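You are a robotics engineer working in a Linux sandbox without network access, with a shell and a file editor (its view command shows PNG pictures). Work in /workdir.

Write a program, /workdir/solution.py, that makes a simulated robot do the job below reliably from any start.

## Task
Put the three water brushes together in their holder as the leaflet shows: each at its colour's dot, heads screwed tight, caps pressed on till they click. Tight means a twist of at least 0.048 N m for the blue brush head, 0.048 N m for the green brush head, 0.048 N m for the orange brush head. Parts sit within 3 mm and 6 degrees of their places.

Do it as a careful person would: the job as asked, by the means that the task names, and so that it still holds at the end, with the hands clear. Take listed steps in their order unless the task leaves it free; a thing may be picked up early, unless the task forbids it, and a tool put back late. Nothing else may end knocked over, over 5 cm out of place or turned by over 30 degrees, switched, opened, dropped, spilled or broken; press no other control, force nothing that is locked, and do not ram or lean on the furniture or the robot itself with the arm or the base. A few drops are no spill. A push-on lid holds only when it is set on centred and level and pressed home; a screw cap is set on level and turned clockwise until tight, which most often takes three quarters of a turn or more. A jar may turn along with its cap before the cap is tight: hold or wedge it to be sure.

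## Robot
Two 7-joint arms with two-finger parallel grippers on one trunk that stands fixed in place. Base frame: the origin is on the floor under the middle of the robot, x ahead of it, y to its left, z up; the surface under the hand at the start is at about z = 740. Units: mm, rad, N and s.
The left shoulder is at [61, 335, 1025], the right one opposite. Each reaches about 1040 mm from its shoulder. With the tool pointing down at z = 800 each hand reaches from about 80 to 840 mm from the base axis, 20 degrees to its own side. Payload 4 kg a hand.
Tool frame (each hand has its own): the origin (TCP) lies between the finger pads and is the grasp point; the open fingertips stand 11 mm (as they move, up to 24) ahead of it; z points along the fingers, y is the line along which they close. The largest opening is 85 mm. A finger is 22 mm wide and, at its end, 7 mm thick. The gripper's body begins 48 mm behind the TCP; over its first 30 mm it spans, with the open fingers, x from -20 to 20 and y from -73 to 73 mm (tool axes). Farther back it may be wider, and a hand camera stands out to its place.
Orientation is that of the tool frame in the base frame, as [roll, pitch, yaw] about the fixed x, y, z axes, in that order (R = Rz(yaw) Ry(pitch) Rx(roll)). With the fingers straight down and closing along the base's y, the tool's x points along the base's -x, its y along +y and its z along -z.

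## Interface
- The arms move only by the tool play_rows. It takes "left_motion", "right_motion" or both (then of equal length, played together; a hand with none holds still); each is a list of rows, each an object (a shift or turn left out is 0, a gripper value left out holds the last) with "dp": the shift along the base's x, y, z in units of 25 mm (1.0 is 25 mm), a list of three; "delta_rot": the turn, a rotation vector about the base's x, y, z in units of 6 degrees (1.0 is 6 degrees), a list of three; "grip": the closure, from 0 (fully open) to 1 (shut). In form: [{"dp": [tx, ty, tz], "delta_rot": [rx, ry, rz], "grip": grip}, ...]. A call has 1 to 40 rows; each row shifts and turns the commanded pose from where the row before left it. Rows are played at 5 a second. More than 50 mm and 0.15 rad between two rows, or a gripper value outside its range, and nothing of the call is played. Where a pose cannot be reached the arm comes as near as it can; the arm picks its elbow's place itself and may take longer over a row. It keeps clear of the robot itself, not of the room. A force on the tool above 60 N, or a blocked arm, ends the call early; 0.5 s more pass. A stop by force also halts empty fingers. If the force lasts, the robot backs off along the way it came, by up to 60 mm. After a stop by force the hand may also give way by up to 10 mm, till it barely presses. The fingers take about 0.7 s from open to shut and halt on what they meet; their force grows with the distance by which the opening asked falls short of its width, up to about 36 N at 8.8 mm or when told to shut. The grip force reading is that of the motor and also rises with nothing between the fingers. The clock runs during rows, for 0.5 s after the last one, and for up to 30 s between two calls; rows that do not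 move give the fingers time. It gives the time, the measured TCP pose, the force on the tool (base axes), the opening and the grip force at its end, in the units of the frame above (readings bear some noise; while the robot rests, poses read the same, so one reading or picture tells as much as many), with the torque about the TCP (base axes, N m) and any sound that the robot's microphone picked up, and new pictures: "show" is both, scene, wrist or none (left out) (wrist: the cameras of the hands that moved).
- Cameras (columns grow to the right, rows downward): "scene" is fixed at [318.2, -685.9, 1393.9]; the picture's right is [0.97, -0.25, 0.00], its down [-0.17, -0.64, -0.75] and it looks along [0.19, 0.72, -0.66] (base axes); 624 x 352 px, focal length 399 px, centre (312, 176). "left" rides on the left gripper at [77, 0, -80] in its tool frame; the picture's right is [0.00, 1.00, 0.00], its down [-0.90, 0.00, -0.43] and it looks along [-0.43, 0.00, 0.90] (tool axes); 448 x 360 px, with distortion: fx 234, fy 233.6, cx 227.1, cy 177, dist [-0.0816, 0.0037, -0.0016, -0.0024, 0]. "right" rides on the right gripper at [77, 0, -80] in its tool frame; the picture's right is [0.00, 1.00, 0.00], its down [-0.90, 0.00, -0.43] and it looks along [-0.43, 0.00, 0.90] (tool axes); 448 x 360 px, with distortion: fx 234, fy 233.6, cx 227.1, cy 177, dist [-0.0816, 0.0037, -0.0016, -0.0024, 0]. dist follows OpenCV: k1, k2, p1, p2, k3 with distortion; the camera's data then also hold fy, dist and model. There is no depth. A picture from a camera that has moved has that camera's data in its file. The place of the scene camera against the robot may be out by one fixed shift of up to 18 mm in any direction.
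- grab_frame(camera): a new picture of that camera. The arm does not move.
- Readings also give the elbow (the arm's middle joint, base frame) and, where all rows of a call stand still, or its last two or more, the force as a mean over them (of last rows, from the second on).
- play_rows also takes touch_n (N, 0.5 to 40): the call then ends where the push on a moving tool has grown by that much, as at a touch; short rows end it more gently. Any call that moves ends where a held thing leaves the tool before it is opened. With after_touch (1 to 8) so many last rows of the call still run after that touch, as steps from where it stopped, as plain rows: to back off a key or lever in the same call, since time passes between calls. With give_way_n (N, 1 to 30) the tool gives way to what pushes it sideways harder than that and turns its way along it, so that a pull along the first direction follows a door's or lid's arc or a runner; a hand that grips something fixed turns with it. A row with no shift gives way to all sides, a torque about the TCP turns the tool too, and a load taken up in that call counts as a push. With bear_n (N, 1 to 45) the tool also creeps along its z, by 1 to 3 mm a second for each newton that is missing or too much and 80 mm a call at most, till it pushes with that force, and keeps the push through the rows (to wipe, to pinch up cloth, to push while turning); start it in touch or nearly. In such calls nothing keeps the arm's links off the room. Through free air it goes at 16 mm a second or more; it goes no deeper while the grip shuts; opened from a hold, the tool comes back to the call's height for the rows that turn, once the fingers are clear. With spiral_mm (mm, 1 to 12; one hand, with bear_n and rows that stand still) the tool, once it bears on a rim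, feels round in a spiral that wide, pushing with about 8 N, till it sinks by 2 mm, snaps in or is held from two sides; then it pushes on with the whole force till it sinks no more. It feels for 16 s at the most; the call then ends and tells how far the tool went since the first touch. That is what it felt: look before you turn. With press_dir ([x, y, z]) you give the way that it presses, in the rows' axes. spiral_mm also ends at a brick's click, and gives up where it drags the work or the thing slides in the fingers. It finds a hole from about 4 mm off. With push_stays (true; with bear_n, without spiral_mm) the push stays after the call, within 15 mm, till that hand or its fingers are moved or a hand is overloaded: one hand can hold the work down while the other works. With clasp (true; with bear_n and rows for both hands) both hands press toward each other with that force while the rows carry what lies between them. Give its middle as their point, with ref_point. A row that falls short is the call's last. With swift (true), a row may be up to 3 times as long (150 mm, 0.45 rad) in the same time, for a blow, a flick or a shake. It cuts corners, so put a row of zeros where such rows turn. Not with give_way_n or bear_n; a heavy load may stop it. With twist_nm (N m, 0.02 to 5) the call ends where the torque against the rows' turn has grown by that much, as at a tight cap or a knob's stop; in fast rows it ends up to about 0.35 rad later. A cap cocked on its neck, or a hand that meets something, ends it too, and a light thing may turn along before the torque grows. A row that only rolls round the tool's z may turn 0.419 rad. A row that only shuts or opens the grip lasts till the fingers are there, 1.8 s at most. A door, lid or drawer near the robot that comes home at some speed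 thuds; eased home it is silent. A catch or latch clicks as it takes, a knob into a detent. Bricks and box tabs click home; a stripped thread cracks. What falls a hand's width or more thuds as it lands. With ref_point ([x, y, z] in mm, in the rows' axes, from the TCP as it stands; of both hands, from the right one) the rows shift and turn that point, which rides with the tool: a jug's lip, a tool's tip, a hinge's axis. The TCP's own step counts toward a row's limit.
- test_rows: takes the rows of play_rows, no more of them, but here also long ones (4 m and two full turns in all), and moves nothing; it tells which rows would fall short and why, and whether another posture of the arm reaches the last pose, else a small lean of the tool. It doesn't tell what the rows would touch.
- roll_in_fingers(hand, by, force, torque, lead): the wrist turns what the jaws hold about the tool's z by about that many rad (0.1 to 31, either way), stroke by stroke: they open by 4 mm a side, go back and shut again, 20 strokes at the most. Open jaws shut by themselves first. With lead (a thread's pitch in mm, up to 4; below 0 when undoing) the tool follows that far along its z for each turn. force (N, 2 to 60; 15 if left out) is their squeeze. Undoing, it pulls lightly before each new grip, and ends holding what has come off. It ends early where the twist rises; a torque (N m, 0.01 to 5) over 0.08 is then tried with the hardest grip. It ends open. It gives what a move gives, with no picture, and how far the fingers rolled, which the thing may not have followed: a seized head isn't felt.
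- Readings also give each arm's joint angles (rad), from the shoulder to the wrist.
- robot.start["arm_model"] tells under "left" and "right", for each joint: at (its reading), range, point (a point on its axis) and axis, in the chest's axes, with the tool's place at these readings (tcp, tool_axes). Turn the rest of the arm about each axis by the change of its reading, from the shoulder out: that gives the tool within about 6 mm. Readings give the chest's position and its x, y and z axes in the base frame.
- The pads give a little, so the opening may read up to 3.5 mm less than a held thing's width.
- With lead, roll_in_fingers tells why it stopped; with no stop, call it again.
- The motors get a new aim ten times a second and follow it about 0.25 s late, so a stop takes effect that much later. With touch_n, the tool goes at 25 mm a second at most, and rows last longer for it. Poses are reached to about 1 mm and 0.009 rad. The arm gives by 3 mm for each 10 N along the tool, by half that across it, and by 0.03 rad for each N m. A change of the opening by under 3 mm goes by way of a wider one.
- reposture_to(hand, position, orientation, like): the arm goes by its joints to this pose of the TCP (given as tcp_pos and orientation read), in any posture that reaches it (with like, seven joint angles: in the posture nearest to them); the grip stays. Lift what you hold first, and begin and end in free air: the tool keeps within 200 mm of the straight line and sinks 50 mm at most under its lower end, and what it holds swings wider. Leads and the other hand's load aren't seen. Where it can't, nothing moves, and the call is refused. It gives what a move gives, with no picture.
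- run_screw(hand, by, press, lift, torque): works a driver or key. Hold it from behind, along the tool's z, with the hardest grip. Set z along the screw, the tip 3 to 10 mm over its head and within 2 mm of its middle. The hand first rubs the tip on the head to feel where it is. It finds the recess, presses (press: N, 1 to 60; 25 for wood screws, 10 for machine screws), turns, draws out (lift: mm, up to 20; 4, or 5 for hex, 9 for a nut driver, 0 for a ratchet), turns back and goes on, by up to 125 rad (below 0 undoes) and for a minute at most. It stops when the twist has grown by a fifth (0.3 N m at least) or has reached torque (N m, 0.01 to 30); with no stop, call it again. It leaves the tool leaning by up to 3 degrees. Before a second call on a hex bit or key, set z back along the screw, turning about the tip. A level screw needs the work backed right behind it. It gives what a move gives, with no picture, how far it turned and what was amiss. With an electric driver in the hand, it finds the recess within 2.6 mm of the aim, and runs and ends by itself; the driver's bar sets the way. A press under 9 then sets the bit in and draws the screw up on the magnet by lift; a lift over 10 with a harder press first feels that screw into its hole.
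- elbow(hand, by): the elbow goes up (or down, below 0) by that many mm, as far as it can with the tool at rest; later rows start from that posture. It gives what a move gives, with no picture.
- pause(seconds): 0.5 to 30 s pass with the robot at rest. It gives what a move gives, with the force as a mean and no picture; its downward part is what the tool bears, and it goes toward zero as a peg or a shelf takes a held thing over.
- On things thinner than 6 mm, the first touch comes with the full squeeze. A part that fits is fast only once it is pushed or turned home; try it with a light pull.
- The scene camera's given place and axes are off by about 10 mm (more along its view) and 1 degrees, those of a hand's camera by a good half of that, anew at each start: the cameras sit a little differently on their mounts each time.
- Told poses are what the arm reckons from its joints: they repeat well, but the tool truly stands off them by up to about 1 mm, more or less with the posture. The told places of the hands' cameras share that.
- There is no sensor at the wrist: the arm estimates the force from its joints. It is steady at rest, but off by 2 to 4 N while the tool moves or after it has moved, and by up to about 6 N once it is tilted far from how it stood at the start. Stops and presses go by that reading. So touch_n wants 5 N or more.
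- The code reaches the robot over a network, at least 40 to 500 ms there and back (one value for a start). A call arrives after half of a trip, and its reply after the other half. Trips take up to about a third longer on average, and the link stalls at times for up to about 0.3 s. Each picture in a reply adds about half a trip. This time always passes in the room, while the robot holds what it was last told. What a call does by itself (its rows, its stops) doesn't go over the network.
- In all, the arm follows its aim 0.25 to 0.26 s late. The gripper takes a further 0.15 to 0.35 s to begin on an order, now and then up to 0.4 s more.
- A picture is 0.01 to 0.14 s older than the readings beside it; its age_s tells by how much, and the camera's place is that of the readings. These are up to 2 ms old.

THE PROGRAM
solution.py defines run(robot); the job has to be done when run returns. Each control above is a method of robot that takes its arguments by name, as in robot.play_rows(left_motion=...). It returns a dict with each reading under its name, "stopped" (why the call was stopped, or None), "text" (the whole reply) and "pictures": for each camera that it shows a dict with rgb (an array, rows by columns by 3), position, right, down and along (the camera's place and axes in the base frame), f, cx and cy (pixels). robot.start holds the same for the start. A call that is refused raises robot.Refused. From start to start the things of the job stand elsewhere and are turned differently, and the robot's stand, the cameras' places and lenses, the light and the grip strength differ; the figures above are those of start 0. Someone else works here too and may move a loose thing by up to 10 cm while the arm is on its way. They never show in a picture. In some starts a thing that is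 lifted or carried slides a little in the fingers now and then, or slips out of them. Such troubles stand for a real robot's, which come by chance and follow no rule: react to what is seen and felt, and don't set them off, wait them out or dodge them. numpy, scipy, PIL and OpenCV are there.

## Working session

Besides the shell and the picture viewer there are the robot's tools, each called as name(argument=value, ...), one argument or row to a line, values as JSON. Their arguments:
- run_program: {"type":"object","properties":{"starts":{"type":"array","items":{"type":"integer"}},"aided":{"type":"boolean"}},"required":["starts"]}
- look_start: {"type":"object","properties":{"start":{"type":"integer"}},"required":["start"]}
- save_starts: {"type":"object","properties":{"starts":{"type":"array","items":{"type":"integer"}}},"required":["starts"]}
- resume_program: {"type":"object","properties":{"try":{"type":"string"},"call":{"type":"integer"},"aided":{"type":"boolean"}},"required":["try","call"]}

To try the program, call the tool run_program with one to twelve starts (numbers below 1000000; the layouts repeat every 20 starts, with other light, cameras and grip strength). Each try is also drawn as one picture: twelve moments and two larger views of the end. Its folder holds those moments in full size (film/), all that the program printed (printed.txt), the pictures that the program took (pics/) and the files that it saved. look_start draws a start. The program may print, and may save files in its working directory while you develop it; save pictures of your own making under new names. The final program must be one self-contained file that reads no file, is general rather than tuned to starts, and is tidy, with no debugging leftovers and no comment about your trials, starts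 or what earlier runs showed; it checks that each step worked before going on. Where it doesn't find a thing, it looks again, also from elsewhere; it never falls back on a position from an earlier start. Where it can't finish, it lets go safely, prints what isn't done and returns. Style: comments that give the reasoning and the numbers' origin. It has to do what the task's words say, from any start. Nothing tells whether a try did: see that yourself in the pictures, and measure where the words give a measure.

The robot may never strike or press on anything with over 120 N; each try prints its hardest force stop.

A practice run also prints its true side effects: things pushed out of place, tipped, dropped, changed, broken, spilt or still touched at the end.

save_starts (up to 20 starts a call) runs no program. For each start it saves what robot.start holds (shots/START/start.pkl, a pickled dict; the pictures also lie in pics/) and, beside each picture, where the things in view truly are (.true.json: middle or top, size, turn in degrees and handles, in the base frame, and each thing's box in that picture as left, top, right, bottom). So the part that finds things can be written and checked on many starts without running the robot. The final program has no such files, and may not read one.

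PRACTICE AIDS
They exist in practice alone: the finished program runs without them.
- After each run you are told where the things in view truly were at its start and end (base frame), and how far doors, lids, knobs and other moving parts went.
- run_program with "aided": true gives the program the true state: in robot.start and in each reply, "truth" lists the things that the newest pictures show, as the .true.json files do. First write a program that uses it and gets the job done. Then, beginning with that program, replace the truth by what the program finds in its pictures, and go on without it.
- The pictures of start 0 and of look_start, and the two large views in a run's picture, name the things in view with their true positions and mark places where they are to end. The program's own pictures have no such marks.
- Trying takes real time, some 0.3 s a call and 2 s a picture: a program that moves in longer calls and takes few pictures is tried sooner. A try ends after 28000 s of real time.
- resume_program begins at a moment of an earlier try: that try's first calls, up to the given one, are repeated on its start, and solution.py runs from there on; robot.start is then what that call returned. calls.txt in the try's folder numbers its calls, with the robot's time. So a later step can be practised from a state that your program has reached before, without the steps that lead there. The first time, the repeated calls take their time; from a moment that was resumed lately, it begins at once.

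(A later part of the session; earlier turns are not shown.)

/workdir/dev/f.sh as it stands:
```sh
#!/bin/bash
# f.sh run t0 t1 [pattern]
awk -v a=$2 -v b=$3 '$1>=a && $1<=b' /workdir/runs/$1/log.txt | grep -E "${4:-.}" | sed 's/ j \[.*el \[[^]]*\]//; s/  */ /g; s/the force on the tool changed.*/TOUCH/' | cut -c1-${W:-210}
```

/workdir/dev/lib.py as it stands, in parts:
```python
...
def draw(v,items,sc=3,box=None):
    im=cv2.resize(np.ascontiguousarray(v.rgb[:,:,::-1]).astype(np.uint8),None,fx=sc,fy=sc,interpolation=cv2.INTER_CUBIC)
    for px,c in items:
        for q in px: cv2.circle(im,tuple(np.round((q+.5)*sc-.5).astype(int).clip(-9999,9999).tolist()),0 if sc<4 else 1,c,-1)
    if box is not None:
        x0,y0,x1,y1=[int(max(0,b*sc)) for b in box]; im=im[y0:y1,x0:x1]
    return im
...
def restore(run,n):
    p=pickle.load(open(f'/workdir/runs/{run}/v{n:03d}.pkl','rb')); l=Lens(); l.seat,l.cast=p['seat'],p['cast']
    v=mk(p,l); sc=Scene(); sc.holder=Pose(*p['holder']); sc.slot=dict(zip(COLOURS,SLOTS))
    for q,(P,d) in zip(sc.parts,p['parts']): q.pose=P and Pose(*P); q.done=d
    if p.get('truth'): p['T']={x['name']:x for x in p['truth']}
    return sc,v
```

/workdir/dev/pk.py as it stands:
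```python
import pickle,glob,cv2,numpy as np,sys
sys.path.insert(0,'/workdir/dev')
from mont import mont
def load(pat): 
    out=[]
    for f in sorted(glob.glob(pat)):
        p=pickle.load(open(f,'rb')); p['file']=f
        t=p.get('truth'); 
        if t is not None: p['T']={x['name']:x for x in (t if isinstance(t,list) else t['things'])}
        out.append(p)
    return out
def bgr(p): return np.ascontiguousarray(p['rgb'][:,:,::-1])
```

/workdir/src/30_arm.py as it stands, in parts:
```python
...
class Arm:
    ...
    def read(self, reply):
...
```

run_program(
  starts=[60,63,70,72,73,74,75,76,77,78,79,65],
  aided=true,
)

```text
start 60: the program ran to its end; ended at 1100 s after 678 calls; force stops 0; side effects: none; picture: runs/017_start60/film.png
truly, at the start (base frame, mm): blue brush barrel middle [514.0, 210.0, 764.0], turned -90.0 degrees; green brush barrel middle [514.0, 280.0, 764.0], turned -90.0 degrees; orange brush barrel middle [514.0, 140.0, 764.0], turned -90.0 degrees; blue brush head middle [425.0, -373.0, 784.0], turned 124.0 degrees; blue brush cap middle [480.0, -232.0, 779.0], turned -74.0 degrees; green brush head middle [465.0, -200.0, 784.0], turned -90.0 degrees; green brush cap middle [536.0, -347.0, 779.0], turned 142.0 degrees; orange brush head middle [441.0, -305.0, 784.0], turned 77.0 degrees; orange brush cap middle [642.0, -192.0, 779.0], turned 71.0 degrees; brush holder middle [535.0, -30.0, 775.0], turned -90.0 degrees; drawing board middle [510.0, -30.0, 757.0], turned -90.0 degrees; water brush leaflet middle [813.0, -35.0, 873.0], turned -90.0 degrees; yellow painting shirt middle [789.0, 331.0, 778.0], its own corners (two of the hem, then the upper outer ends) [[812.0, 361.0, 745.0], [802.0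, 303.0, 745.0], [821.0, 237.0, 745.0], [746.0, 382.0, 745.0]], the middle of its top edge [785.0, 296.0, 804.0], 17% lying open; washing basket middle [795.0, 320.0, 770.0], turned -90.0 degrees
truly, at the end (base frame, mm): blue brush barrel middle [535.0, 30.0, 815.0], turned -91.0 degrees; green brush barrel middle [535.0, -30.0, 815.0], turned -90.0 degrees; orange brush barrel middle [535.0, -90.0, 815.0], turned -90.0 degrees; blue brush head middle [535.0, 30.0, 882.0], turned -134.0 degrees; blue brush cap middle [535.0, 30.0, 895.0], turned -82.0 degrees; green brush head middle [535.0, -30.0, 882.0], turned -106.0 degrees; green brush cap middle [535.0, -30.0, 895.0], turned 143.0 degrees; orange brush head middle [535.0, -90.0, 882.0], turned 162.0 degrees; orange brush cap middle [535.0, -90.0, 895.0], turned 99.0 degrees; brush holder middle [535.0, -30.0, 775.0], turned -90.0 degrees; drawing board middle [510.0, -30.0, 757.0], turned -90.0 degrees; water brush leaflet middle [813.0, -35.0, 873.0], turned -90.0 degrees
INJECT 6
1100 All three brushes are put together.

start 63: the program ran to its end; ended at 1244 s after 613 calls; force stops 0; side effects: none; picture: runs/017_start63/film.png
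truly, at the start (base frame, mm): blue brush barrel middle [465.0, 260.0, 764.0], turned -90.0 degrees; green brush barrel middle [465.0, 330.0, 764.0], turned -90.0 degrees; orange brush barrel middle [465.0, 190.0, 764.0], turned -90.0 degrees; blue brush head middle [384.0, -352.0, 784.0], turned 115.0 degrees; blue brush cap middle [553.0, -206.0, 779.0], turned -77.0 degrees; green brush head middle [366.0, -161.0, 784.0], turned -17.0 degrees; green brush cap middle [537.0, -335.0, 779.0], turned -121.0 degrees; orange brush head middle [443.0, -272.0, 784.0], turned 95.0 degrees; orange brush cap middle [566.0, -125.0, 779.0], turned -136.0 degrees; brush holder middle [485.0, 20.0, 775.0], turned -90.0 degrees; drawing board middle [460.0, 20.0, 757.0], turned -90.0 degrees; blue painting shirt middle [750.0, -341.0, 778.0], its own corners (two of the hem, then the upper outer ends) [[728.0, -371.0, 745.0], [738.0, -313.0, 745.0], [718.0, -246.0, 745.0], [794.0, -391.0, 745.0]], the middle of its top edge [755.0, -306.0, 804.0], 18% lying open; water brush leaflet middle [771.0, 23.0, 873.0], turned -90.0 degrees; washing basket middle [745.0, -330.0, 770.0], turned -90.0 degrees; yellow painting shirt middle [740.0, 381.0, 778.0], its own corners (two of the hem, then the upper outer ends) [[762.0, 411.0, 745.0], [752.0, 353.0, 745.0], [772.0, 286.0, 745.0], [696.0, 431.0, 745.0]], the middle of its top edge [735.0, 346.0, 804.0], 17% lying open; washing basket middle [745.0, 370.0, 770.0], turned -90.0 degrees
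truly, at the end (base frame, mm): blue brush barrel middle [485.0, 80.0, 815.0], turned -90.0 degrees; green brush barrel middle [485.0, 20.0, 815.0], turned -90.0 degrees; orange brush barrel middle [486.0, -40.0, 815.0], turned -91.0 degrees; blue brush head middle [485.0, 80.0, 882.0], turned 137.0 degrees; blue brush cap middle [485.0, 80.0, 895.0], turned -74.0 degrees; green brush head middle [485.0, 20.0, 882.0], turned -74.0 degrees; green brush cap middle [485.0, 20.0, 895.0], turned -142.0 degrees; orange brush head middle [486.0, -40.0, 882.0], turned 100.0 degrees; orange brush cap middle [486.0, -40.0, 895.0], turned -143.0 degrees; brush holder middle [485.0, 20.0, 775.0], turned -90.0 degrees; drawing board middle [460.0, 20.0, 757.0], turned -90.0 degrees; water brush leaflet middle [771.0, 23.0, 873.0], turned -90.0 degrees
INJECT 5
1244 All three brushes are put together.

start 70: the program ran to its end; ended at 1132 s after 620 calls; force stops 0; side effects: none; picture: runs/017_start70/film.png
truly, at the start (base frame, mm): blue brush barrel middle [415.0, 360.0, 764.0], turned -90.0 degrees; green brush barrel middle [415.0, 430.0, 764.0], turned -90.0 degrees; orange brush barrel middle [415.0, 290.0, 764.0], turned -90.0 degrees; blue brush head middle [283.0, -137.0, 784.0], turned -65.0 degrees; blue brush cap middle [410.0, -52.0, 779.0], turned -79.0 degrees; green brush head middle [339.0, 35.0, 784.0], turned 135.0 degrees; green brush cap middle [419.0, -150.0, 779.0], turned 147.0 degrees; orange brush head middle [279.0, -30.0, 784.0], turned -91.0 degrees; orange brush cap middle [488.0, -2.0, 779.0], turned 16.0 degrees; brush holder middle [435.0, 120.0, 775.0], turned -90.0 degrees; drawing board middle [410.0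, 120.0, 757.0], turned -90.0 degrees; blue painting shirt middle [700.0, -241.0, 778.0], its own corners (two of the hem, then the upper outer ends) [[678.0, -271.0, 745.0], [688.0, -213.0, 745.0], [668.0, -146.0, 745.0], [744.0, -291.0, 745.0]], the middle of its top edge [705.0, -206.0, 804.0], 18% lying open; water brush leaflet middle [721.0, 122.0, 873.0], turned -88.0 degrees; washing basket middle [695.0, -230.0, 770.0], turned -90.0 degrees; yellow painting shirt middle [690.0, 481.0, 778.0], its own corners (two of the hem, then the upper outer ends) [[712.0, 511.0, 745.0], [702.0, 453.0, 745.0], [722.0, 386.0, 745.0], [646.0, 531.0, 745.0]], the middle of its top edge [685.0, 446.0, 804.0], 17% lying open; washing basket middle [695.0, 470.0, 770.0], turned -90.0 degrees
truly, at the end (base frame, mm): blue brush barrel middle [435.0, 181.0, 815.0], turned -91.0 degrees; green brush barrel middle [602.0, 45.0, 746.0], turned -5.0 degrees; orange brush barrel middle [435.0, 61.0, 815.0], turned -90.0 degrees; blue brush head middle [435.0, 181.0, 882.0], turned -84.0 degrees; blue brush cap middle [435.0, 181.0, 895.0], turned -38.0 degrees; green brush head middle [339.0, 35.0, 784.0], turned 135.0 degrees; green brush cap middle [419.0, -150.0, 779.0], turned 147.0 degrees; orange brush head middle [435.0, 61.0, 882.0], turned -134.0 degrees; orange brush cap middle [435.0, 61.0, 895.0], turned 98.0 degrees; brush holder middle [435.0, 121.0, 775.0], turned -90.0 degrees; drawing board middle [410.0, 120.0, 757.0], turned -90.0 degrees; water brush leaflet middle [721.0, 122.0, 873.0], turned -88.0 degrees; yellow painting shirt middle [690.0, 481.0, 778.0], its own corners (two of the hem, then the upper outer ends) [[712.0, 511.0, 745.0], [702.0, 453.0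, 745.0], [722.0, 386.0, 745.0], [646.0, 531.0, 745.0]], the middle of its top edge [685.0, 446.0, 804.0], 17% lying open; washing basket middle [695.0, 470.0, 770.0], turned -90.0 degrees
INJECT 8
1132 Not done: green barrel, green head, green cap.

start 72: the program ran to its end; ended at 1232 s after 798 calls; force stops 0; side effects: none; picture: runs/017_start72/film.png
truly, at the start (base frame, mm): blue brush barrel middle [514.0, 310.0, 764.0], turned -90.0 degrees; green brush barrel middle [514.0, 380.0, 764.0], turned -90.0 degrees; orange brush barrel middle [514.0, 240.0, 764.0], turned -90.0 degrees; blue brush head middle [474.0, -214.0, 784.0], turned -84.0 degrees; blue brush cap middle [598.0, -142.0, 779.0], turned 146.0 degrees; green brush head middle [421.0, -93.0, 784.0], turned 69.0 degrees; green brush cap middle [626.0, -296.0, 779.0], turned 117.0 degrees; orange brush head middle [478.0, -133.0, 784.0], turned -14.0 degrees; orange brush cap middle [579.0, -113.0, 779.0], turned -95.0 degrees; brush holder middle [535.0, 70.0, 775.0], turned -90.0 degrees; drawing board middle [510.0, 70.0, 757.0], turned -90.0 degrees; water brush leaflet middle [810.0, 68.0, 873.0], turned -91.0 degrees; yellow painting shirt middle [789.0, 431.0, 778.0], its own corners (two of the hem, then the upper outer ends) [[812.0, 461.0, 745.0], [802.0, 403.0, 745.0], [821.0, 337.0, 745.0], [746.0, 482.0, 745.0]], the middle of its top edge [785.0, 396.0, 804.0], 17% lying open; washing basket middle [795.0, 420.0, 770.0], turned -90.0 degrees
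truly, at the end (base frame, mm): blue brush barrel middle [535.0, 131.0, 815.0], turned -91.0 degrees; green brush barrel middle [535.0, 71.0, 815.0], turned -90.0 degrees; orange brush barrel middle [535.0, 11.0, 815.0], turned -91.0 degrees; blue brush head middle [535.0, 131.0, 882.0], turned -142.0 degrees; blue brush cap middle [535.0, 131.0, 895.0], turned 147.0 degrees; green brush head middle [535.0, 71.0, 882.0], turned 73.0 degrees; green brush cap middle [535.0, 71.0, 895.0], turned 84.0 degrees; orange brush head middle [535.0, 11.0, 882.0], turned -1.0 degrees; orange brush cap middle [535.0, 11.0, 895.0], turned 11.0 degrees; brush holder middle [535.0, 70.0, 775.0], turned -90.0 degrees; drawing board middle [510.0, 70.0, 757.0], turned -90.0 degrees; water brush leaflet middle [810.0, 68.0, 873.0], turned -91.0 degrees
INJECT 7
1232 All three brushes are put together.

start 73: the program ran to its end; ended at 1351 s after 706 calls; force stops 0; side effects: none; picture: runs/017_start73/film.png
truly, at the start (base frame, mm): blue brush barrel middle [464.0, 210.0, 764.0], turned -90.0 degrees; green brush barrel middle [464.0, 280.0, 764.0], turned -90.0 degrees; orange brush barrel middle [464.0, 140.0, 764.0], turned -90.0 degrees; blue brush head middle [369.0, -360.0, 784.0], turned 116.0 degrees; blue brush cap middle [567.0, -261.0, 779.0], turned -155.0 degrees; green brush head middle [339.0, -222.0, 784.0], turned -50.0 degrees; green brush cap middle [529.0, -437.0, 747.0], turned 180.0 degrees; orange brush head middle [461.0, -310.0, 784.0], turned -50.0 degrees; orange brush cap middle [489.0, -163.0, 779.0], turned -54.0 degrees; brush holder middle [485.0, -30.0, 775.0], turned -90.0 degrees; drawing board middle [460.0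, -30.0, 757.0], turned -90.0 degrees; water brush leaflet middle [804.0, -32.0, 873.0], turned -92.0 degrees; blue painting shirt middle [751.0, -391.0, 778.0], its own corners (two of the hem, then the upper outer ends) [[728.0, -421.0, 745.0], [738.0, -362.0, 745.0], [719.0, -296.0, 745.0], [794.0, -441.0, 745.0]], the middle of its top edge [755.0, -356.0, 804.0], 18% lying open
truly, at the end (base frame, mm): blue brush barrel middle [486.0, 30.0, 815.0], turned -90.0 degrees; green brush barrel middle [485.0, -30.0, 815.0], turned -91.0 degrees; orange brush barrel middle [485.0, -89.0, 815.0], turned -91.0 degrees; blue brush head middle [486.0, 30.0, 882.0], turned -116.0 degrees; blue brush cap middle [486.0, 30.0, 895.0], turned -147.0 degrees; green brush head middle [485.0, -30.0, 882.0], turned -89.0 degrees; green brush cap middle [485.0, -30.0, 895.0], turned -167.0 degrees; orange brush head middle [485.0, -89.0, 882.0], turned -50.0 degrees; orange brush cap middle [485.0, -89.0, 895.0], turned 79.0 degrees; brush holder middle [485.0, -30.0, 775.0], turned -90.0 degrees; drawing board middle [460.0, -30.0, 757.0], turned -90.0 degrees; water brush leaflet middle [804.0, -32.0, 873.0], turned -92.0 degrees
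INJECT 7
1350 All three brushes are put together.

start 74: the program ran to its end; ended at 1467 s after 1020 calls; force stops 0; side effects: none; picture: runs/017_start74/film.png
truly, at the start (base frame, mm): blue brush barrel middle [515.0, 160.0, 764.0], turned -90.0 degrees; green brush barrel middle [515.0, 230.0, 764.0], turned -90.0 degrees; orange brush barrel middle [515.0, 90.0, 764.0], turned -90.0 degrees; blue brush head middle [505.0, -523.0, 747.0], turned 160.0 degrees; blue brush cap middle [504.0, -302.0, 779.0], turned -35.0 degrees; green brush head middle [418.0, -242.0, 784.0], turned -151.0 degrees; green brush cap middle [536.0, -370.0, 779.0], turned -109.0 degrees; orange brush head middle [448.0, -303.0, 784.0], turned 48.0 degrees; orange brush cap middle [630.0, -240.0, 779.0], turned -133.0 degrees; brush holder middle [535.0, -80.0, 775.0], turned -90.0 degrees; drawing board middle [510.0, -80.0, 757.0], turned -90.0 degrees; blue painting shirt middle [800.0, -441.0, 778.0], its own corners (two of the hem, then the upper outer ends) [[778.0, -471.0, 745.0], [788.0, -413.0, 745.0], [768.0, -346.0, 745.0], [844.0, -491.0, 745.0]], the middle of its top edge [805.0, -406.0, 804.0], 18% lying open; washing basket middle [795.0, -430.0, 770.0], turned -90.0 degrees; water brush leaflet middle [805.0, -80.0, 873.0], turned -90.0 degrees
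truly, at the end (base frame, mm): blue brush barrel middle [536.0, -20.0, 815.0], turned -90.0 degrees; green brush barrel middle [447.0, -92.0, 765.0], turned -29.0 degrees; orange brush barrel middle [535.0, -140.0, 815.0], turned -91.0 degrees; blue brush head middle [536.0, -20.0, 882.0], turned 169.0 degrees; blue brush cap middle [536.0, -20.0, 895.0], turned -63.0 degrees; green brush head middle [483.0, -28.0, 766.0], turned -30.0 degrees; green brush cap middle [536.0, -370.0, 779.0], turned -109.0 degrees; orange brush head middle [535.0, -140.0, 882.0], turned 70.0 degrees; orange brush cap middle [535.0, -140.0, 895.0], turned -129.0 degrees; brush holder middle [535.0, -80.0, 775.0], turned -90.0 degrees; drawing board middle [510.0, -80.0, 757.0], turned -90.0 degrees; water brush leaflet middle [805.0, -80.0, 873.0], turned -90.0 degrees
INJECT 7
1467 Not done: green head, green cap.

start 75: the program ran to its end; ended at 1271 s after 766 calls; force stops 0; side effects: none; picture: runs/017_start75/film.png
truly, at the start (base frame, mm): blue brush barrel middle [564.0, 160.0, 764.0], turned -90.0 degrees; green brush barrel middle [564.0, 230.0, 764.0], turned -90.0 degrees; orange brush barrel middle [564.0, 90.0, 764.0], turned -90.0 degrees; blue brush head middle [536.0, -449.0, 784.0], turned -113.0 degrees; blue brush cap middle [688.0, -362.0, 779.0], turned -62.0 degrees; green brush head middle [525.0, -221.0, 784.0], turned 39.0 degrees; green brush cap middle [697.0, -404.0, 779.0], turned 56.0 degrees; orange brush head middle [483.0, -353.0, 784.0], turned 160.0 degrees; orange brush cap middle [673.0, -207.0, 779.0], turned 177.0 degrees; brush holder middle [585.0, -80.0, 775.0], turned -90.0 degrees; drawing board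 middle [560.0, -80.0, 757.0], turned -90.0 degrees
truly, at the end (base frame, mm): blue brush barrel middle [586.0, -20.0, 815.0], turned -91.0 degrees; green brush barrel middle [586.0, -80.0, 815.0], turned -90.0 degrees; orange brush barrel middle [585.0, -140.0, 815.0], turned -91.0 degrees; blue brush head middle [586.0, -20.0, 882.0], turned -28.0 degrees; blue brush cap middle [586.0, -20.0, 895.0], turned -52.0 degrees; green brush head middle [586.0, -80.0, 882.0], turned 2.0 degrees; green brush cap middle [586.0, -80.0, 895.0], turned 12.0 degrees; orange brush head middle [585.0, -140.0, 882.0], turned -154.0 degrees; orange brush cap middle [585.0, -140.0, 895.0], turned 137.0 degrees; brush holder middle [585.0, -80.0, 775.0], turned -90.0 degrees; drawing board middle [560.0, -80.0, 757.0], turned -90.0 degrees; water brush leaflet middle [879.0, -75.0, 873.0], turned -90.0 degrees
INJECT 8
1271 All three brushes are put together.

start 76: the program ran to its end; ended at 1139 s after 621 calls; force stops 0; side effects: none; picture: runs/017_start76/film.png
truly, at the start (base frame, mm): blue brush barrel middle [515.0, 310.0, 764.0], turned -90.0 degrees; green brush barrel middle [515.0, 380.0, 764.0], turned -90.0 degrees; orange brush barrel middle [515.0, 240.0, 764.0], turned -90.0 degrees; blue brush head middle [455.0, -281.0, 784.0], turned -23.0 degrees; blue brush cap middle [545.0, -113.0, 779.0], turned -31.0 degrees; green brush head middle [478.0, -74.0, 784.0], turned -175.0 degrees; green brush cap middle [595.0, -210.0, 779.0], turned 77.0 degrees; orange brush head middle [485.0, -121.0, 784.0], turned 69.0 degrees; orange brush cap middle [606.0, -72.0, 779.0], turned -64.0 degrees; brush holder middle [535.0, 70.0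, 775.0], turned -90.0 degrees; drawing board middle [510.0, 70.0, 757.0], turned -90.0 degrees
truly, at the end (base frame, mm): blue brush barrel middle [535.0, 130.0, 815.0], turned -91.0 degrees; green brush barrel middle [535.0, 71.0, 815.0], turned -89.0 degrees; orange brush barrel middle [534.0, 11.0, 815.0], turned -91.0 degrees; blue brush head middle [535.0, 130.0, 882.0], turned -22.0 degrees; blue brush cap middle [535.0, 130.0, 895.0], turned -31.0 degrees; green brush head middle [535.0, 71.0, 882.0], turned -30.0 degrees; green brush cap middle [535.0, 71.0, 895.0], turned 81.0 degrees; orange brush head middle [534.0, 11.0, 882.0], turned 5.0 degrees; orange brush cap middle [534.0, 11.0, 895.0], turned -50.0 degrees; brush holder middle [535.0, 70.0, 775.0], turned -90.0 degrees; drawing board middle [510.0, 70.0, 757.0], turned -90.0 degrees; water brush leaflet middle [802.0, 65.0, 873.0], turned -89.0 degrees
INJECT 6
1138 All three brushes are put together.

start 77: the program ran to its end; ended at 1247 s after 785 calls; force stops 0; side effects: none; picture: runs/017_start77/film.png
truly, at the start (base frame, mm): blue brush barrel middle [515.0, 360.0, 764.0], turned -90.0 degrees; green brush barrel middle [515.0, 430.0, 764.0], turned -90.0 degrees; orange brush barrel middle [515.0, 290.0, 764.0], turned -90.0 degrees; blue brush head middle [467.0, -221.0, 784.0], turned -132.0 degrees; blue brush cap middle [603.0, -98.0, 779.0], turned 54.0 degrees; green brush head middle [368.0, -79.0, 784.0], turned -87.0 degrees; green brush cap middle [540.0, -191.0, 779.0], turned 45.0 degrees; orange brush head middle [498.0, -153.0, 784.0], turned 38.0 degrees; orange brush cap middle [521.0, 9.0, 779.0], turned -17.0 degrees; brush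 holder middle [535.0, 120.0, 775.0], turned -90.0 degrees; drawing board middle [510.0, 120.0, 757.0], turned -90.0 degrees; water brush leaflet middle [819.0, 117.0, 873.0], turned -92.0 degrees; yellow painting shirt middle [790.0, 481.0, 778.0], its own corners (two of the hem, then the upper outer ends) [[812.0, 511.0, 745.0], [802.0, 453.0, 745.0], [822.0, 386.0, 745.0], [746.0, 531.0, 745.0]], the middle of its top edge [785.0, 446.0, 804.0], 17% lying open
truly, at the end (base frame, mm): blue brush barrel middle [536.0, 180.0, 815.0], turned -90.0 degrees; green brush barrel middle [535.0, 121.0, 815.0], turned -91.0 degrees; orange brush barrel middle [535.0, 60.0, 815.0], turned -89.0 degrees; blue brush head middle [536.0, 180.0, 882.0], turned -126.0 degrees; blue brush cap middle [536.0, 180.0, 895.0], turned -109.0 degrees; green brush head middle [535.0, 121.0, 882.0], turned 32.0 degrees; green brush cap middle [535.0, 121.0, 895.0], turned 36.0 degrees; orange brush head middle [535.0, 60.0, 882.0], turned 115.0 degrees; orange brush cap middle [535.0, 60.0, 895.0], turned 28.0 degrees; brush holder middle [535.0, 121.0, 775.0], turned -90.0 degrees; drawing board middle [510.0, 120.0, 757.0], turned -90.0 degrees; water brush leaflet middle [819.0, 117.0, 873.0], turned -92.0 degrees
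INJECT 8
1247 All three brushes are put together.

start 78: the program ran to its end; ended at 2016 s after 1156 calls; force stops 0; side effects: none; picture: runs/017_start78/film.png
truly, at the start (base frame, mm): blue brush barrel middle [414.0, 210.0, 764.0], turned -90.0 degrees; green brush barrel middle [414.0, 280.0, 764.0], turned -90.0 degrees; orange brush barrel middle [414.0, 140.0, 764.0], turned -90.0 degrees; blue brush head middle [332.0, -393.0, 784.0], turned -104.0 degrees; blue brush cap middle [494.0, -281.0, 779.0], turned -54.0 degrees; green brush head middle [332.0, -136.0, 784.0], turned 111.0 degrees; green brush cap middle [389.0, -301.0, 779.0], turned -99.0 degrees; orange brush head middle [345.0, -219.0, 784.0], turned -36.0 degrees; orange brush cap middle [437.0, -162.0, 779.0], turned 144.0 degrees; brush holder middle [435.0, -30.0, 775.0], turned -90.0 degrees; drawing board middle [410.0, -30.0, 757.0], turned -90.0 degrees; water brush leaflet middle [703.0, -30.0, 873.0], turned -93.0 degrees; blue painting shirt middle [701.0, -391.0, 778.0], its own corners (two of the hem, then the upper outer ends) [[678.0, -421.0, 745.0], [688.0, -362.0, 745.0], [669.0, -296.0, 745.0], [744.0, -441.0, 745.0]], the middle of its top edge [705.0, -356.0, 804.0], 18% lying open; washing basket middle [695.0, -380.0, 770.0], turned -90.0 degrees; yellow painting shirt middle [689.0, 331.0, 778.0], its own corners (two of the hem, then the upper outer ends) [[712.0, 361.0, 745.0], [702.0, 303.0, 745.0], [721.0, 237.0, 745.0], [646.0, 382.0, 745.0]], the middle of its top edge [685.0, 296.0, 804.0], 17% lying open; washing basket middle [695.0, 320.0, 770.0], turned -90.0 degrees
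truly, at the end (base frame, mm): blue brush barrel middle [434.0, 31.0, 815.0], turned 91.0 degrees; green brush barrel middle [434.0, -30.0, 815.0], turned -90.0 degrees; orange brush barrel middle [326.0, -115.0, 765.0], turned -180.0 degrees; blue brush head middle [434.0, 31.0, 882.0], turned -103.0 degrees; blue brush cap middle [434.0, 31.0, 895.0], turned -21.0 degrees; green brush head middle [434.0, -30.0, 882.0], turned -151.0 degrees; green brush cap middle [434.0, -30.0, 895.0], turned 85.0 degrees; orange brush head middle [326.0, -182.0, 766.0], turned -179.0 degrees; orange brush cap middle [326.0, -195.0, 766.0], turned 1.0 degrees; brush holder middle [434.0, -29.0, 775.0], turned -90.0 degrees; drawing board middle [410.0, -30.0, 757.0], turned -90.0 degrees; water brush leaflet middle [703.0, -30.0, 873.0], turned -93.0 degrees; blue painting shirt middle [701.0, -391.0, 778.0], its own corners (two of the hem, then the upper outer ends) [[678.0, -421.0, 745.0], [688.0, -362.0, 745.0], [669.0, -296.0, 745.0], [744.0, -441.0, 745.0]], the middle of its top edge [705.0, -356.0, 804.0], 18% lying open; washing basket middle [695.0, -380.0, 770.0], turned -90.0 degrees
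INJECT 8
2016 Not done: orange barrel.

start 79: the program ran to its end; ended at 991 s after 625 calls; force stops 0; side effects: none; picture: runs/017_start79/film.png
truly, at the start (base frame, mm): blue brush barrel middle [514.0, 160.0, 764.0], turned -90.0 degrees; green brush barrel middle [514.0, 230.0, 764.0], turned -90.0 degrees; orange brush barrel middle [514.0, 90.0, 764.0], turned -90.0 degrees; blue brush head middle [385.0, -352.0, 784.0], turned 77.0 degrees; blue brush cap middle [603.0, -257.0, 779.0], turned 133.0 degrees; green brush head middle [405.0, -188.0, 784.0], turned 60.0 degrees; green brush cap middle [552.0, -439.0, 779.0], turned -69.0 degrees; orange brush head middle [409.0, -280.0, 784.0], turned 135.0 degrees; orange brush cap middle [525.0, -237.0, 779.0], turned 47.0 degrees; brush holder middle [535.0, -80.0, 775.0], turned -90.0 degrees; drawing board middle [510.0, -80.0, 757.0], turned -90.0 degrees; water brush leaflet middle [805.0, -80.0, 873.0], turned -90.0 degrees
truly, at the end (base frame, mm): blue brush barrel middle [536.0, -19.0, 815.0], turned -91.0 degrees; green brush barrel middle [535.0, -79.0, 815.0], turned -91.0 degrees; orange brush barrel middle [535.0, -139.0, 815.0], turned -91.0 degrees; blue brush head middle [536.0, -19.0, 882.0], turned 80.0 degrees; blue brush cap middle [536.0, -19.0, 895.0], turned 134.0 degrees; green brush head middle [535.0, -79.0, 882.0], turned 71.0 degrees; green brush cap middle [535.0, -79.0, 895.0], turned -87.0 degrees; orange brush head middle [535.0, -139.0, 882.0], turned -156.0 degrees; orange brush cap middle [535.0, -139.0, 895.0], turned 42.0 degrees; brush holder middle [535.0, -79.0, 775.0], turned -90.0 degrees; drawing board middle [510.0,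 -80.0, 757.0], turned -90.0 degrees; water brush leaflet middle [805.0, -80.0, 873.0], turned -90.0 degrees
INJECT 6
990 All three brushes are put together.

start 65: the program ran to its end; ended at 1068 s after 670 calls; force stops 0; side effects: none; picture: runs/017_start65/film.png
truly, at the start (base frame, mm): blue brush barrel middle [414.0, 210.0, 764.0], turned -90.0 degrees; green brush barrel middle [414.0, 280.0, 764.0], turned -90.0 degrees; orange brush barrel middle [414.0, 140.0, 764.0], turned -90.0 degrees; blue brush head middle [362.0, -386.0, 784.0], turned 97.0 degrees; blue brush cap middle [490.0, -299.0, 779.0], turned 127.0 degrees; green brush head middle [381.0, -165.0, 784.0], turned 152.0 degrees; green brush cap middle [398.0, -418.0, 761.0], turned 48.0 degrees; orange brush head middle [326.0, -288.0, 784.0], turned -102.0 degrees; orange brush cap middle [511.0, -210.0, 779.0], turned 104.0 degrees; brush holder middle [435.0, -30.0, 775.0], turned -90.0 degrees; water brush leaflet middle [728.0, -31.0, 873.0], turned -92.0 degrees; drawing board middle [410.0, -30.0, 757.0], turned -90.0 degrees; yellow painting shirt middle [689.0, 331.0, 778.0], its own corners (two of the hem, then the upper outer ends) [[712.0, 361.0, 745.0], [702.0, 303.0, 745.0], [721.0, 237.0, 745.0], [646.0, 382.0, 745.0]], the middle of its top edge [685.0, 296.0, 804.0], 17% lying open; washing basket middle [695.0, 320.0, 770.0], turned -90.0 degrees; blue painting shirt middle [701.0, -391.0, 778.0], its own corners (two of the hem, then the upper outer ends) [[678.0, -421.0, 745.0], [688.0, -362.0, 745.0], [669.0, -296.0, 745.0], [744.0, -441.0, 745.0]], the middle of its top edge [705.0, -356.0, 804.0], 18% lying open; washing basket middle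 [695.0, -380.0, 770.0], turned -90.0 degrees
truly, at the end (base frame, mm): blue brush barrel middle [435.0, 31.0, 815.0], turned -90.0 degrees; green brush barrel middle [435.0, -29.0, 815.0], turned -90.0 degrees; orange brush barrel middle [435.0, -89.0, 815.0], turned -90.0 degrees; blue brush head middle [435.0, 31.0, 882.0], turned 36.0 degrees; blue brush cap middle [435.0, 31.0, 895.0], turned -169.0 degrees; green brush head middle [435.0, -29.0, 882.0], turned -101.0 degrees; green brush cap middle [435.0, -29.0, 895.0], turned 55.0 degrees; orange brush head middle [435.0, -89.0, 882.0], turned -19.0 degrees; orange brush cap middle [435.0, -89.0, 895.0], turned 99.0 degrees; brush holder middle [435.0, -29.0, 775.0], turned -90.0 degrees; drawing board middle [410.0, -30.0, 757.0], turned -90.0 degrees; water brush leaflet middle [728.0, -31.0, 873.0], turned -92.0 degrees; yellow painting shirt middle [689.0, 331.0, 778.0], its own corners (two of the hem, then the upper outer ends) [[712.0, 361.0, 745.0], [702.0, 303.0, 745.0], [721.0, 237.0, 745.0], [646.0, 382.0, 745.0]], the middle of its top edge [685.0, 296.0, 804.0], 17% lying open; washing basket middle [695.0, 320.0, 770.0], turned -90.0 degrees
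INJECT 5
1068 All three brushes are put together.
```

```bash
cd /workdir; for s in 74 78; do echo == $s; grep -E "PRINT|INJECT|CAUGHT" runs/017_start$s/log.txt | sed 's/  */ /g; s/PRINT Trying again: //' | cut -c1-130 | uniq -f1 -c | head -40; done; grep -c shove runs/017*/log.txt | grep -v ":0"
```

```text
== 74
      1  119.4 INJECT drop orange barrel [ 512.7 -139.3 912.8 -0.4 -60.4]
      1  122.1 the orange barrel slipped out of the fingers.
      1  157.0 INJECT drop green barrel [522.6 135.3 941.8 0.2 2.4]
      1  159.8 the green barrel slipped out of the fingers.
      1  338.7 INJECT drop blue barrel [520.2 55.8 941.4 0.5 -22.1]
      1  341.3 the blue barrel slipped out of the fingers.
      1  604.5 INJECT drop green head [ 535.4 -79.3 924. -153.1 -0.1]
      1  607.4 the green head has slid in the fingers.
      1  611.5 the green head slipped out of the fingers.
      2  630.7 no grip on the green head was found.
      1  944.6 the green head was not found.
      1 1130.8 INJECT drop orange cap [ 630.6 -240.7 827.7 -495.3 -0.2]
      1 1133.4 the orange cap slipped out of the fingers.
      1 1195.0 INJECT drop blue cap [ 524.5 -126.5 991.8 -471.1 0.2]
      1 1197.5 the blue cap slipped out of the fingers.
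      1 1318.9 the right arm did not get where it was sent.
      9 1332.9 no grip on the green head was found.
      1 1467.2 PRINT Not done: green head, green cap.
== 78
      1  134.0 INJECT drop orange barrel [424.5 86.8 939.3 0.2 19.1]
      1  137.2 the orange barrel slipped out of the fingers.
      1  220.0 no way to the seat of the orange barrel was found.
      1  333.6 INJECT drop green barrel [427. 232.4 939.7 0.9 25.9]
      1  336.8 the green barrel slipped out of the fingers.
      1  503.7 INJECT drop blue barrel [415. 58.5 939.1 0.2 -36.1]
      1  506.9 the blue barrel slipped out of the fingers.
      1  598.1 INJECT drop orange head [ 343. -218.4 901.8 15. 0. ]
      1  601.5 the orange head slipped out of the fingers.
      1  783.3 INJECT drop green head [ 358.9 -108.9 941.7 182.4 -0.2]
      1  786.2 the green head slipped out of the fingers.
      1  952.2 the blue head has slid in the fingers.
      1  992.2 the blue head is not where it was.
      1 1166.6 INJECT drop orange cap [ 438.3 -161.5 967.6 840.4 -0.1]
      1 1170.1 the orange cap slipped out of the fingers.
      1 1252.3 INJECT drop green cap [428.6 -68.7 990.7 993.3 0.1]
      1 1256.0 the green cap slipped out of the fingers.
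      1 1329.8 the right arm did not get where it was sent.
      1 1437.7 INJECT drop blue cap [ 495.6 -279.8 824.2 855.2 0.2]
      1 1440.9 the blue cap slipped out of the fingers.
      1 1442.6 the right arm was stopped on its way.
      4 1557.0 the left arm did not get where it was sent.
      1 1780.3 the orange barrel has slid in the fingers.
      2 1846.0 the left arm did not get where it was sent.
      1 1911.0 the orange barrel has slid in the fingers.
      2 1974.8 the left arm did not get where it was sent.
      1 2015.6 PRINT Not done: orange barrel.
runs/017_start72/log.txt:2
runs/017_start73/log.txt:2
runs/017_start74/log.txt:2
runs/017_start78/log.txt:4
```

```bash
cd /workdir; W=170 dev/f.sh 017_start74 592 634; echo; W=210 dev/f.sh 017_start78 1256 1335 "PRINT|approach|shove|SEARCH|CONF|check_m|unwind|FELT" ; W=260 dev/f.sh 017_start78 1320 1332 "^.{7} *\."
```

```text
 592.3 . r [ 418.3 -242.6 790.7 -149.6 0. ] w 30.0 F [-0.3, 0.8, -2.0]
 592.3 LOOK 49
 592.3 CONF green head ([418.5, -243.0, 783.7], 0, 0.0) ([418.0, -242.0, 784.0], -151.0, 0, 758.0) m 0.92 r 0.48
 592.3 feel right [ 418.5 -243. 786.7 -150. 0. ] 
 593.9 . r [ 418.2 -243.6 786.2 -150.1 0.2] w 30.0 F [-0.4, -0.1, -2.2]
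 594.9 . r [ 419.4 -242.8 786.3 -150.1 0.1] w 30.0 F [-0.9, 0.0, -2.8]
 595.9 . r [ 418.5 -243.6 786.4 -150.1 -0.4] w 30.0 F [-0.3, 0.1, -4.1]
 597.0 . r [ 418.4 -241.9 786.2 -150.1 0.2] w 30.0 F [-0.2, 0.6, -4.1]
 598.0 . r [ 418.5 -243.6 786.4 -150.1 0.1] w 30.0 F [0.1, 0.1, -3.8]
 599.0 . r [ 418.5 -243.5 786.4 -150.1 0.1] w 30.0 F [-0.1, 0.3, -3.8]
 600.5 . r [ 418.5 -243.5 786.3 -150.1 -0.4] w 14.8 F [0.4, -1.3, -3.4]
 600.5 mount right 
 603.7 . r [ 534.8 -79.4 941.4 -153.1 -0.1] w 14.8 F [0.6, -1.0, -2.0]
 604.5 . r [ 535.4 -79.3 924. -153.1 -0.1] w 14.8 F [0.9, 0.4, -1.6]
 604.5 INJECT drop green head [ 535.4 -79.3 924. -153.1 -0.1]
 607.4 . r [ 535. -79.7 923.5 -153.1 -0.1] w 5.2 F [0.9, 0.3, -1.6]
 607.4 LOOK 50 load green head ([535.2, -79.6, 920.9], 0, 0.3) true ([535.0, -80.0, 888.0], -156.0, 0, 862.0)
 607.4 FOOT inf
 607.4 PRINT Trying again: the green head has slid in the fingers.
 607.4 put_down right [stand,lay] 
 610.3 . r [ 604.9 -98.6 852.3 -150.6 -0.6] w 4.8 F [-3.9, 3.7, -0.3]
 610.3 feel right [ 605.7 -100.4 781.3 210. -0.4] 
 611.5 . r [ 607.1 -103.3 844.4 -150.2 -0.3] w 0.0 F [-2.8, 0.5, -3.3] stopped in row 4 (right hand): the held thing left the tool; the commanded pose is now the measured
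 611.5 PRINT Trying again: the green head slipped out of the fingers.
 611.5 inspect 
 613.5 . r [ 607. -102.9 844.5 -150.2 -0.3] w 85.1 F [-2.6, 0.2, -3.0]
 615.3 . r [ 545.1 -79.9 1002.9 -180. -9.9] w 85.1 F [-0.4, -0.7, -3.2]
 615.3 LOOK 51
 615.3 advance green head 
 615.3 find [green head] 
 618.5 . r [ 596.9 -117.7 938.3 -259.8 -11.8] w 85.1 F [-2.3, 0.4, -2.5]
 619.8 . r [ 606.5 -123.9 927. -274.4 -12.3] w 85.1 F [-0.5, -0.4, -2.9]
 619.8 LOOK 52
 622.9 . r [ 606.1 -87.9 926.6 -200.6 -12. ] w 85.1 F [1.2, 0.7, -3.5]
 622.9 LOOK 53
 622.9 SEARCH green head [v52,v53] (array([559.1, -67.1, 799.2]), 90, '0.87') ([559.0, -67.0, 800.0], -66.0, 89, 789.0)
 622.9 unwind right 
 626.8 . r [ 603.5 -89.8 1074.4 -200.7 -11.4] w 85.1 F [0.5, -0.1, -3.6]
 630.7 . r [ 462.5 -254.7 1075.3 -157.2 0.1] w 85.1 F [0.4, 0.1, -5.2]
 630.7 PRINT Trying again: no grip on the green head was found.
 630.7 advance green head 
 630.7 find [green head] 
 634.0 . r [ 495.5 -145.5 982.8 -62.8 -7.3] w 85.1 F [1.3, -0.2, -0.7]

1256.0 PRINT Trying again: the green cap slipped out of the fingers.
1266.6 SEARCH green cap [v88,v89] (array([430.2, -69.5, 812.7]), 0, '0.94') ([429.0, -70.0, 813.0], -119.0, 0, 792.0)
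1266.6 approach Plan(5.02 right [439.1 -85. 833. 120. -35. ] 30.0 stand [350.6 -60.5 799. 330. -35. ]) green cap 
1284.7 CONF green cap ([429.5, -69.1, 812.7], 0, 0.0) ([429.0, -70.0, 813.0], -119.0, 0, 792.0) m 0.84 r 0.63
1295.5 CONF green cap ([428.9, -69.1, 812.7], 0, 0.0) ([429.0, -70.0, 813.0], -119.0, 0, 792.0) m 0.88 r 0.56
1321.2 FELT green cap foot over seat -90.1 False
1324.7 approach Plan(0.67 right [366.1 -69.4 789.7 15. 0. ] 30.0 mount [435.8 -28.8 905.7 -5.9 0. ]) green cap 
1329.8 PRINT Trying again: the right arm did not get where it was sent.
1321.2 . r [ 351.1 -60.3 824.4 1049.8 -35.2] w 14.8 F [-0.5, 0.0, -1.7] stopped in row 3 (right hand): TOUCH
1322.9 . r [ 351.1 -60.4 824.4 1049.8 -35.2] w 30.4 F [-0.8, 0.0, -1.8]
1324.7 . r [ 350.6 -60.4 889. 1049.8 -35.2] w 30.4 F [-1.3, 0.8, 0.2]
1328.5 . r [ 366.8 -66.3 860.5 1095.6 -0.3] w 30.4 F [-0.7, 2.5, 10.5]
1329.8 . r [ 367.7 -67.3 860. 1095. -0.2] w 31.2 F [-0.8, 3.9, 20.4]
1331.9 . r [ 365.2 -71.9 930.5 1094.9 0. ] w 30.4 F [-0.3, -0.9, 0.2] heard: thud
```

```bash
cd /workdir; awk '$1>=1430 && $1<=1475' runs/017_start78/log.txt | sed 's/  */ /g' | cut -c1-420 | head -24; W=210 dev/f.sh 017_start78 1475 1800 "PRINT|approach|shove|SEARCH|CONF|inspect|unwind|FELT|put_d|mount" | head -50
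```

```text
1430.6 . r [ 495.5 -279.4 789.9 855.1 -0.1] w 30.0 F [0.0, 0.5, 0.8] j [8, 38, 3, 107, -3, 35, -49] el [317, -299, 1357]
1431.9 . r [ 494.7 -280. 789.3 854.7 0.2] w 30.0 F [-0.5, 0.5, 1.4] j [8, 38, 3, 108, -3, 34, -49] el [315, -298, 1358]
1433.1 . r [ 494.8 -280. 789.3 854.7 0.2] w 30.0 F [-0.1, 0.5, 1.3] j [8, 38, 3, 108, -3, 34, -49] el [315, -298, 1358]
1434.4 . r [ 495.4 -279.5 790.4 855.2 0.2] w 30.0 F [0.5, -0.4, 0.9] j [9, 38, 3, 107, -3, 35, -49] el [316, -296, 1357]
1436.0 . r [ 495.2 -279.6 790.3 855.2 0.2] w 13.7 F [0.5, -0.3, 0.6] j [9, 38, 3, 107, -3, 35, -49] el [316, -296, 1357]
1436.0 mount right 
1437.7 . r [ 495.6 -279.8 824.2 855.2 0.2] w 13.7 F [0.1, 0.0, -0.5] j [8, 34, 3, 106, -3, 40, -49] el [292, -301, 1374]
1437.7 INJECT drop blue cap [ 495.6 -279.8 824.2 855.2 0.2]
1440.9 . r [ 495.8 -279.8 824.7 855.2 0.2] w 0.0 F [0.1, -0.5, 2.0] j [8, 34, 3, 106, -3, 40, -49] el [292, -301, 1375]
1440.9 PRINT Trying again: the blue cap slipped out of the fingers.
1440.9 advance blue cap 
1440.9 find [blue cap] 
1442.6 . r [ 495.4 -280.4 839.8 855.2 0.2] w 0.0 F [0.4, -0.2, -0.7] j [9, 32, 3, 105, -2, 42, -49] el [282, -302, 1381] stopped in row 2 (right hand): the held thing left the tool; the commanded pose is now the measured one
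1442.6 PRINT Trying again: the right arm was stopped on its way.
1442.6 inspect 
1444.4 . r [ 495.6 -280.2 842.1 855.2 0.2] w 0.0 F [0.2, 0.4, -0.6] j [9, 32, 3, 105, -2, 43, -49] el [281, -302, 1382]
1446.5 . r [ 495.5 -280.3 841.8 855.2 0.2] w 85.2 F [0.4, 0.9, -0.8] j [9, 32, 3, 105, -2, 43, -49] el [281, -302, 1382]
1449.1 . r [480.7 -27.6 994.8 900.6 -24.7] w 85.2 F [-1.5, 1.0, -0.5] j [24, 49, -12, 46, -4, 106, -34] el [352, -204, 1300]
1449.1 LOOK 99
1449.1 advance blue cap 
1449.1 find [orange barrel,blue cap] 
1453.4 . r [ 442.7 -108.9 927.1 826.8 -12.1] w 85.2 F [0.8, -0.4, 1.8] j [23, 24, 3, 100, -16, 56, -85] el [221, -266, 1409]
1454.4 . r [ 442.5 -109. 926.8 826.8 -12. ] w 85.2 F [0.5, -0.8, 1.8] j [23, 24, 3, 101, -16, 55, -85] el [220, -266, 1409]
1454.4 LOOK 100
1480.5 CONF blue cap ([496.0, -279.1, 778.7], 0, 0.0) ([495.0, -280.0, 779.0], -64.0, 0, 758.0) m 0.95 r 0.32
1490.4 mount right 
1499.3 FELT blue cap foot over seat 38.8 False
1505.0 FELT blue cap foot over seat 0.4 True
1508.3 inspect 
1520.5 approach Plan(1.44 left [ 312.8 -114.2 785.9 54. 30. ] 30.0 mount [414.5 -89. 827.1 0.5 -60. ]) orange barrel 
1530.9 CONF orange barrel ([304.1, -124.4, 762.0], 54, 90.0) ([318.0, -107.0, 765.0], 144.0, 90, 758.0) m 0.88 r 0.00
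1539.0 CONF orange barrel ([305.8, -121.9, 762.0], 54, 90.0) ([318.0, -107.0, 765.0], 144.0, 90, 758.0) m 0.89 r 0.00
1544.3 mount left 
1557.0 PRINT Trying again: the left arm did not get where it was sent.
1557.0 put_down left [stand,lay] 
1578.7 FELT orange barrel foot over seat -1.4 False
1582.8 unwind left 
1592.3 approach Plan(0.86 left [323.9 -69.5 783. 90. 40. ] 30.0 mount [412.9 -90.2 829.5 0.2 -50. ]) orange barrel 
1599.4 CONF orange barrel ([323.6, -83.8, 762.0], 91, 90.0) ([325.0, -66.0, 765.0], -180.0, 90, 758.0) m 0.88 r 0.00
1607.5 CONF orange barrel ([323.6, -81.2, 762.0], 91, 90.0) ([325.0, -66.0, 765.0], -180.0, 90, 758.0) m 0.89 r 0.00
1613.8 mount left 
1631.0 PRINT Trying again: the left arm did not get where it was sent.
1631.0 put_down left [stand,lay] 
1654.3 FELT orange barrel foot over seat -1.6 False
1658.7 inspect 
1671.9 approach Plan(0.98 left [323.9 -65.2 781.4 90. 50. ] 30.0 mount [414.5 -90.2 833.8 0.2 -40. ]) orange barrel 
1686.5 CONF orange barrel ([324.1, -85.8, 762.0], 91, 90.0) ([326.0, -73.0, 765.0], -180.0, 89, 758.0) m 0.88 r 0.00
1692.0 CONF orange barrel ([324.3, -84.8, 762.0], 90, 90.0) ([326.0, -73.0, 765.0], -180.0, 89, 758.0) m 0.88 r 0.00
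1698.3 mount left 
1707.2 . l [ 323.6 -64.2 1002.6 90.7 50. ] w 16.1 F [1.8, 0.9, -0.7] left hand out of reach, approached as far as the arm can: row 1
1719.9 PRINT Trying again: the left arm did not get where it was sent.
1719.9 put_down left [stand,lay] 
1735.1 PRINT Trying again: the left arm did not get where it was sent.
1735.1 put_down left [stand,lay] 
1745.0 FELT orange barrel foot over seat -2.4 False
1748.5 approach Plan(1.33 left [ 324. -109.5 783. 90. 40. ] 30.0 mount [412.9 -90.2 829.5 0.2 -50. ]) orange barrel 
1750.8 CONF orange barrel ([324.3, -123.6, 762.0], 90, 90.0) ([326.0, -113.0, 765.0], 180.0, 89, 758.0) m 0.89 r 0.00
1761.4 CONF orange barrel ([324.1, -122.8, 762.0], 90, 90.0) ([326.0, -113.0, 765.0], 180.0, 89, 758.0) m 0.89 r 0.00
1767.7 mount left 
1780.3 PRINT Trying again: the orange barrel has slid in the fingers.
1780.3 put_down left [stand,lay] 
```

```bash
cd /workdir; W=250 dev/f.sh 017_start78 1284 1335 | cut -c1-230 | head -60; cat > dev/t16.py <<'E'
exec(open('/workdir/dev/lib.py').read())
ims=[]
for n in (89,90,91,92):
    sc,v=restore('017_start78',n); ims.append(draw(v,[],1))
cv2.imwrite('/workdir/pics/a.png',np.hstack(ims))
E
python3 dev/t16.py
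```

```text
1284.7 . r [439.4 -85.7 897.7 839.7 -35.1] w 30.0 F [-1.5, 1.0, 0.8]
1284.7 LOOK 90
1284.7 CONF green cap ([429.5, -69.1, 812.7], 0, 0.0) ([429.0, -70.0, 813.0], -119.0, 0, 792.0) m 0.84 r 0.63
1286.7 . r [438.8 -84.8 898.3 839.7 -35. ] w 30.0 F [-0.8, 0.8, 1.0]
1288.0 . r [438. -84. 898.1 840.2 -35. ] w 30.0 F [-1.1, 0.7, 0.8]
1289.3 . r [438.7 -85. 898.1 840.1 -35. ] w 30.0 F [-1.3, 0.9, 0.5]
1290.6 . r [438.7 -84.9 898.2 840.1 -35. ] w 30.0 F [-1.0, 1.1, 0.7]
1291.9 . r [438.2 -84.1 898.2 839.7 -34.9] w 30.0 F [-0.9, 1.1, 0.3]
1291.9 feel right [438.4 -84.6 837. 840. -35. ] {'pace': 5.0}
1295.5 . r [437.8 -84.4 836.5 840.2 -35.1] w 30.0 F [-1.4, 1.5, 2.0]
1295.5 LOOK 91
1295.5 CONF green cap ([428.9, -69.1, 812.7], 0, 0.0) ([429.0, -70.0, 813.0], -119.0, 0, 792.0) m 0.88 r 0.56
1295.5 feel right [437.8 -84.6 833. 840. -35. ] 
1297.8 . r [438.4 -84.3 832.8 840.1 -35.1] w 30.0 F [-1.2, 1.7, 2.5]
1299.1 . r [437.2 -84.8 832.9 839.8 -34.7] w 30.0 F [-1.6, 2.8, 1.8]
1300.3 . r [437.8 -84.5 832.7 839.8 -34.7] w 30.0 F [-2.0, 2.3, 2.2]
1301.8 . r [435.4 -86. 832.5 839.8 -35.3] w 14.8 F [-5.0, -0.6, 2.5]
1301.8 put_down right [stand] 
1301.8 NOREACH [[435.4 -86. 991.7 839.8 -35.3],[350.6 -60.4 991.7 690. -35.3],[350.6 -60.4 863.5 690. -35.3],[350.6 -60.4 793.5 690. -35.3]]
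1306.1 . r [417.9 -78.1 992.6 890.8 -35. ] w 14.8 F [-1.2, 2.4, 0.6]
1309.4 . r [382.5 -67.2 992.6 978.1 -34.8] w 14.8 F [-1.6, -0.8, -0.1]
1312.5 . r [ 353.7 -58.2 992.6 1050.4 -35. ] w 14.8 F [-0.6, 0.6, -2.1]
1314.4 . r [ 353.6 -58.9 863.8 1050.4 -34.9] w 14.8 F [0.3, 1.0, -0.6]
1315.6 . r [ 351.1 -59.9 863.6 1049.8 -35.3] w 14.8 F [-0.2, 0.9, -0.9]
1315.6 feel right [350.6 -60.4 793.5 330. -35.3] 
1319.8 . r [ 351. -60.3 824.4 1049.8 -35.2] w 14.8 F [-0.5, -0.2, -0.6] stopped in row 17 (right hand): TOUCH
1321.2 . r [ 351.1 -60.3 824.4 1049.8 -35.2] w 14.8 F [-0.5, 0.0, -1.7] stopped in row 3 (right hand): TOUCH
1321.2 FELT green cap foot over seat -90.1 False
1322.9 . r [ 351.1 -60.4 824.4 1049.8 -35.2] w 30.4 F [-0.8, 0.0, -1.8]
1324.7 . r [ 350.6 -60.4 889. 1049.8 -35.2] w 30.4 F [-1.3, 0.8, 0.2]
1324.7 advance green cap 
1324.7 approach Plan(0.67 right [366.1 -69.4 789.7 15. 0. ] 30.0 mount [435.8 -28.8 905.7 -5.9 0. ]) green cap 
1328.5 . r [ 366.8 -66.3 860.5 1095.6 -0.3] w 30.4 F [-0.7, 2.5, 10.5]
1329.8 . r [ 367.7 -67.3 860. 1095. -0.2] w 31.2 F [-0.8, 3.9, 20.4]
1329.8 PRINT Trying again: the right arm did not get where it was sent.
1329.8 inspect 
1331.9 . r [ 365.2 -71.9 930.5 1094.9 0. ] w 30.4 F [-0.3, -0.9, 0.2] heard: thud
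1333.2 . r [ 367.4 -66.9 941.8 1094.8 0.1] w 30.4 F [-3.0, 1.2, -1.6]
```

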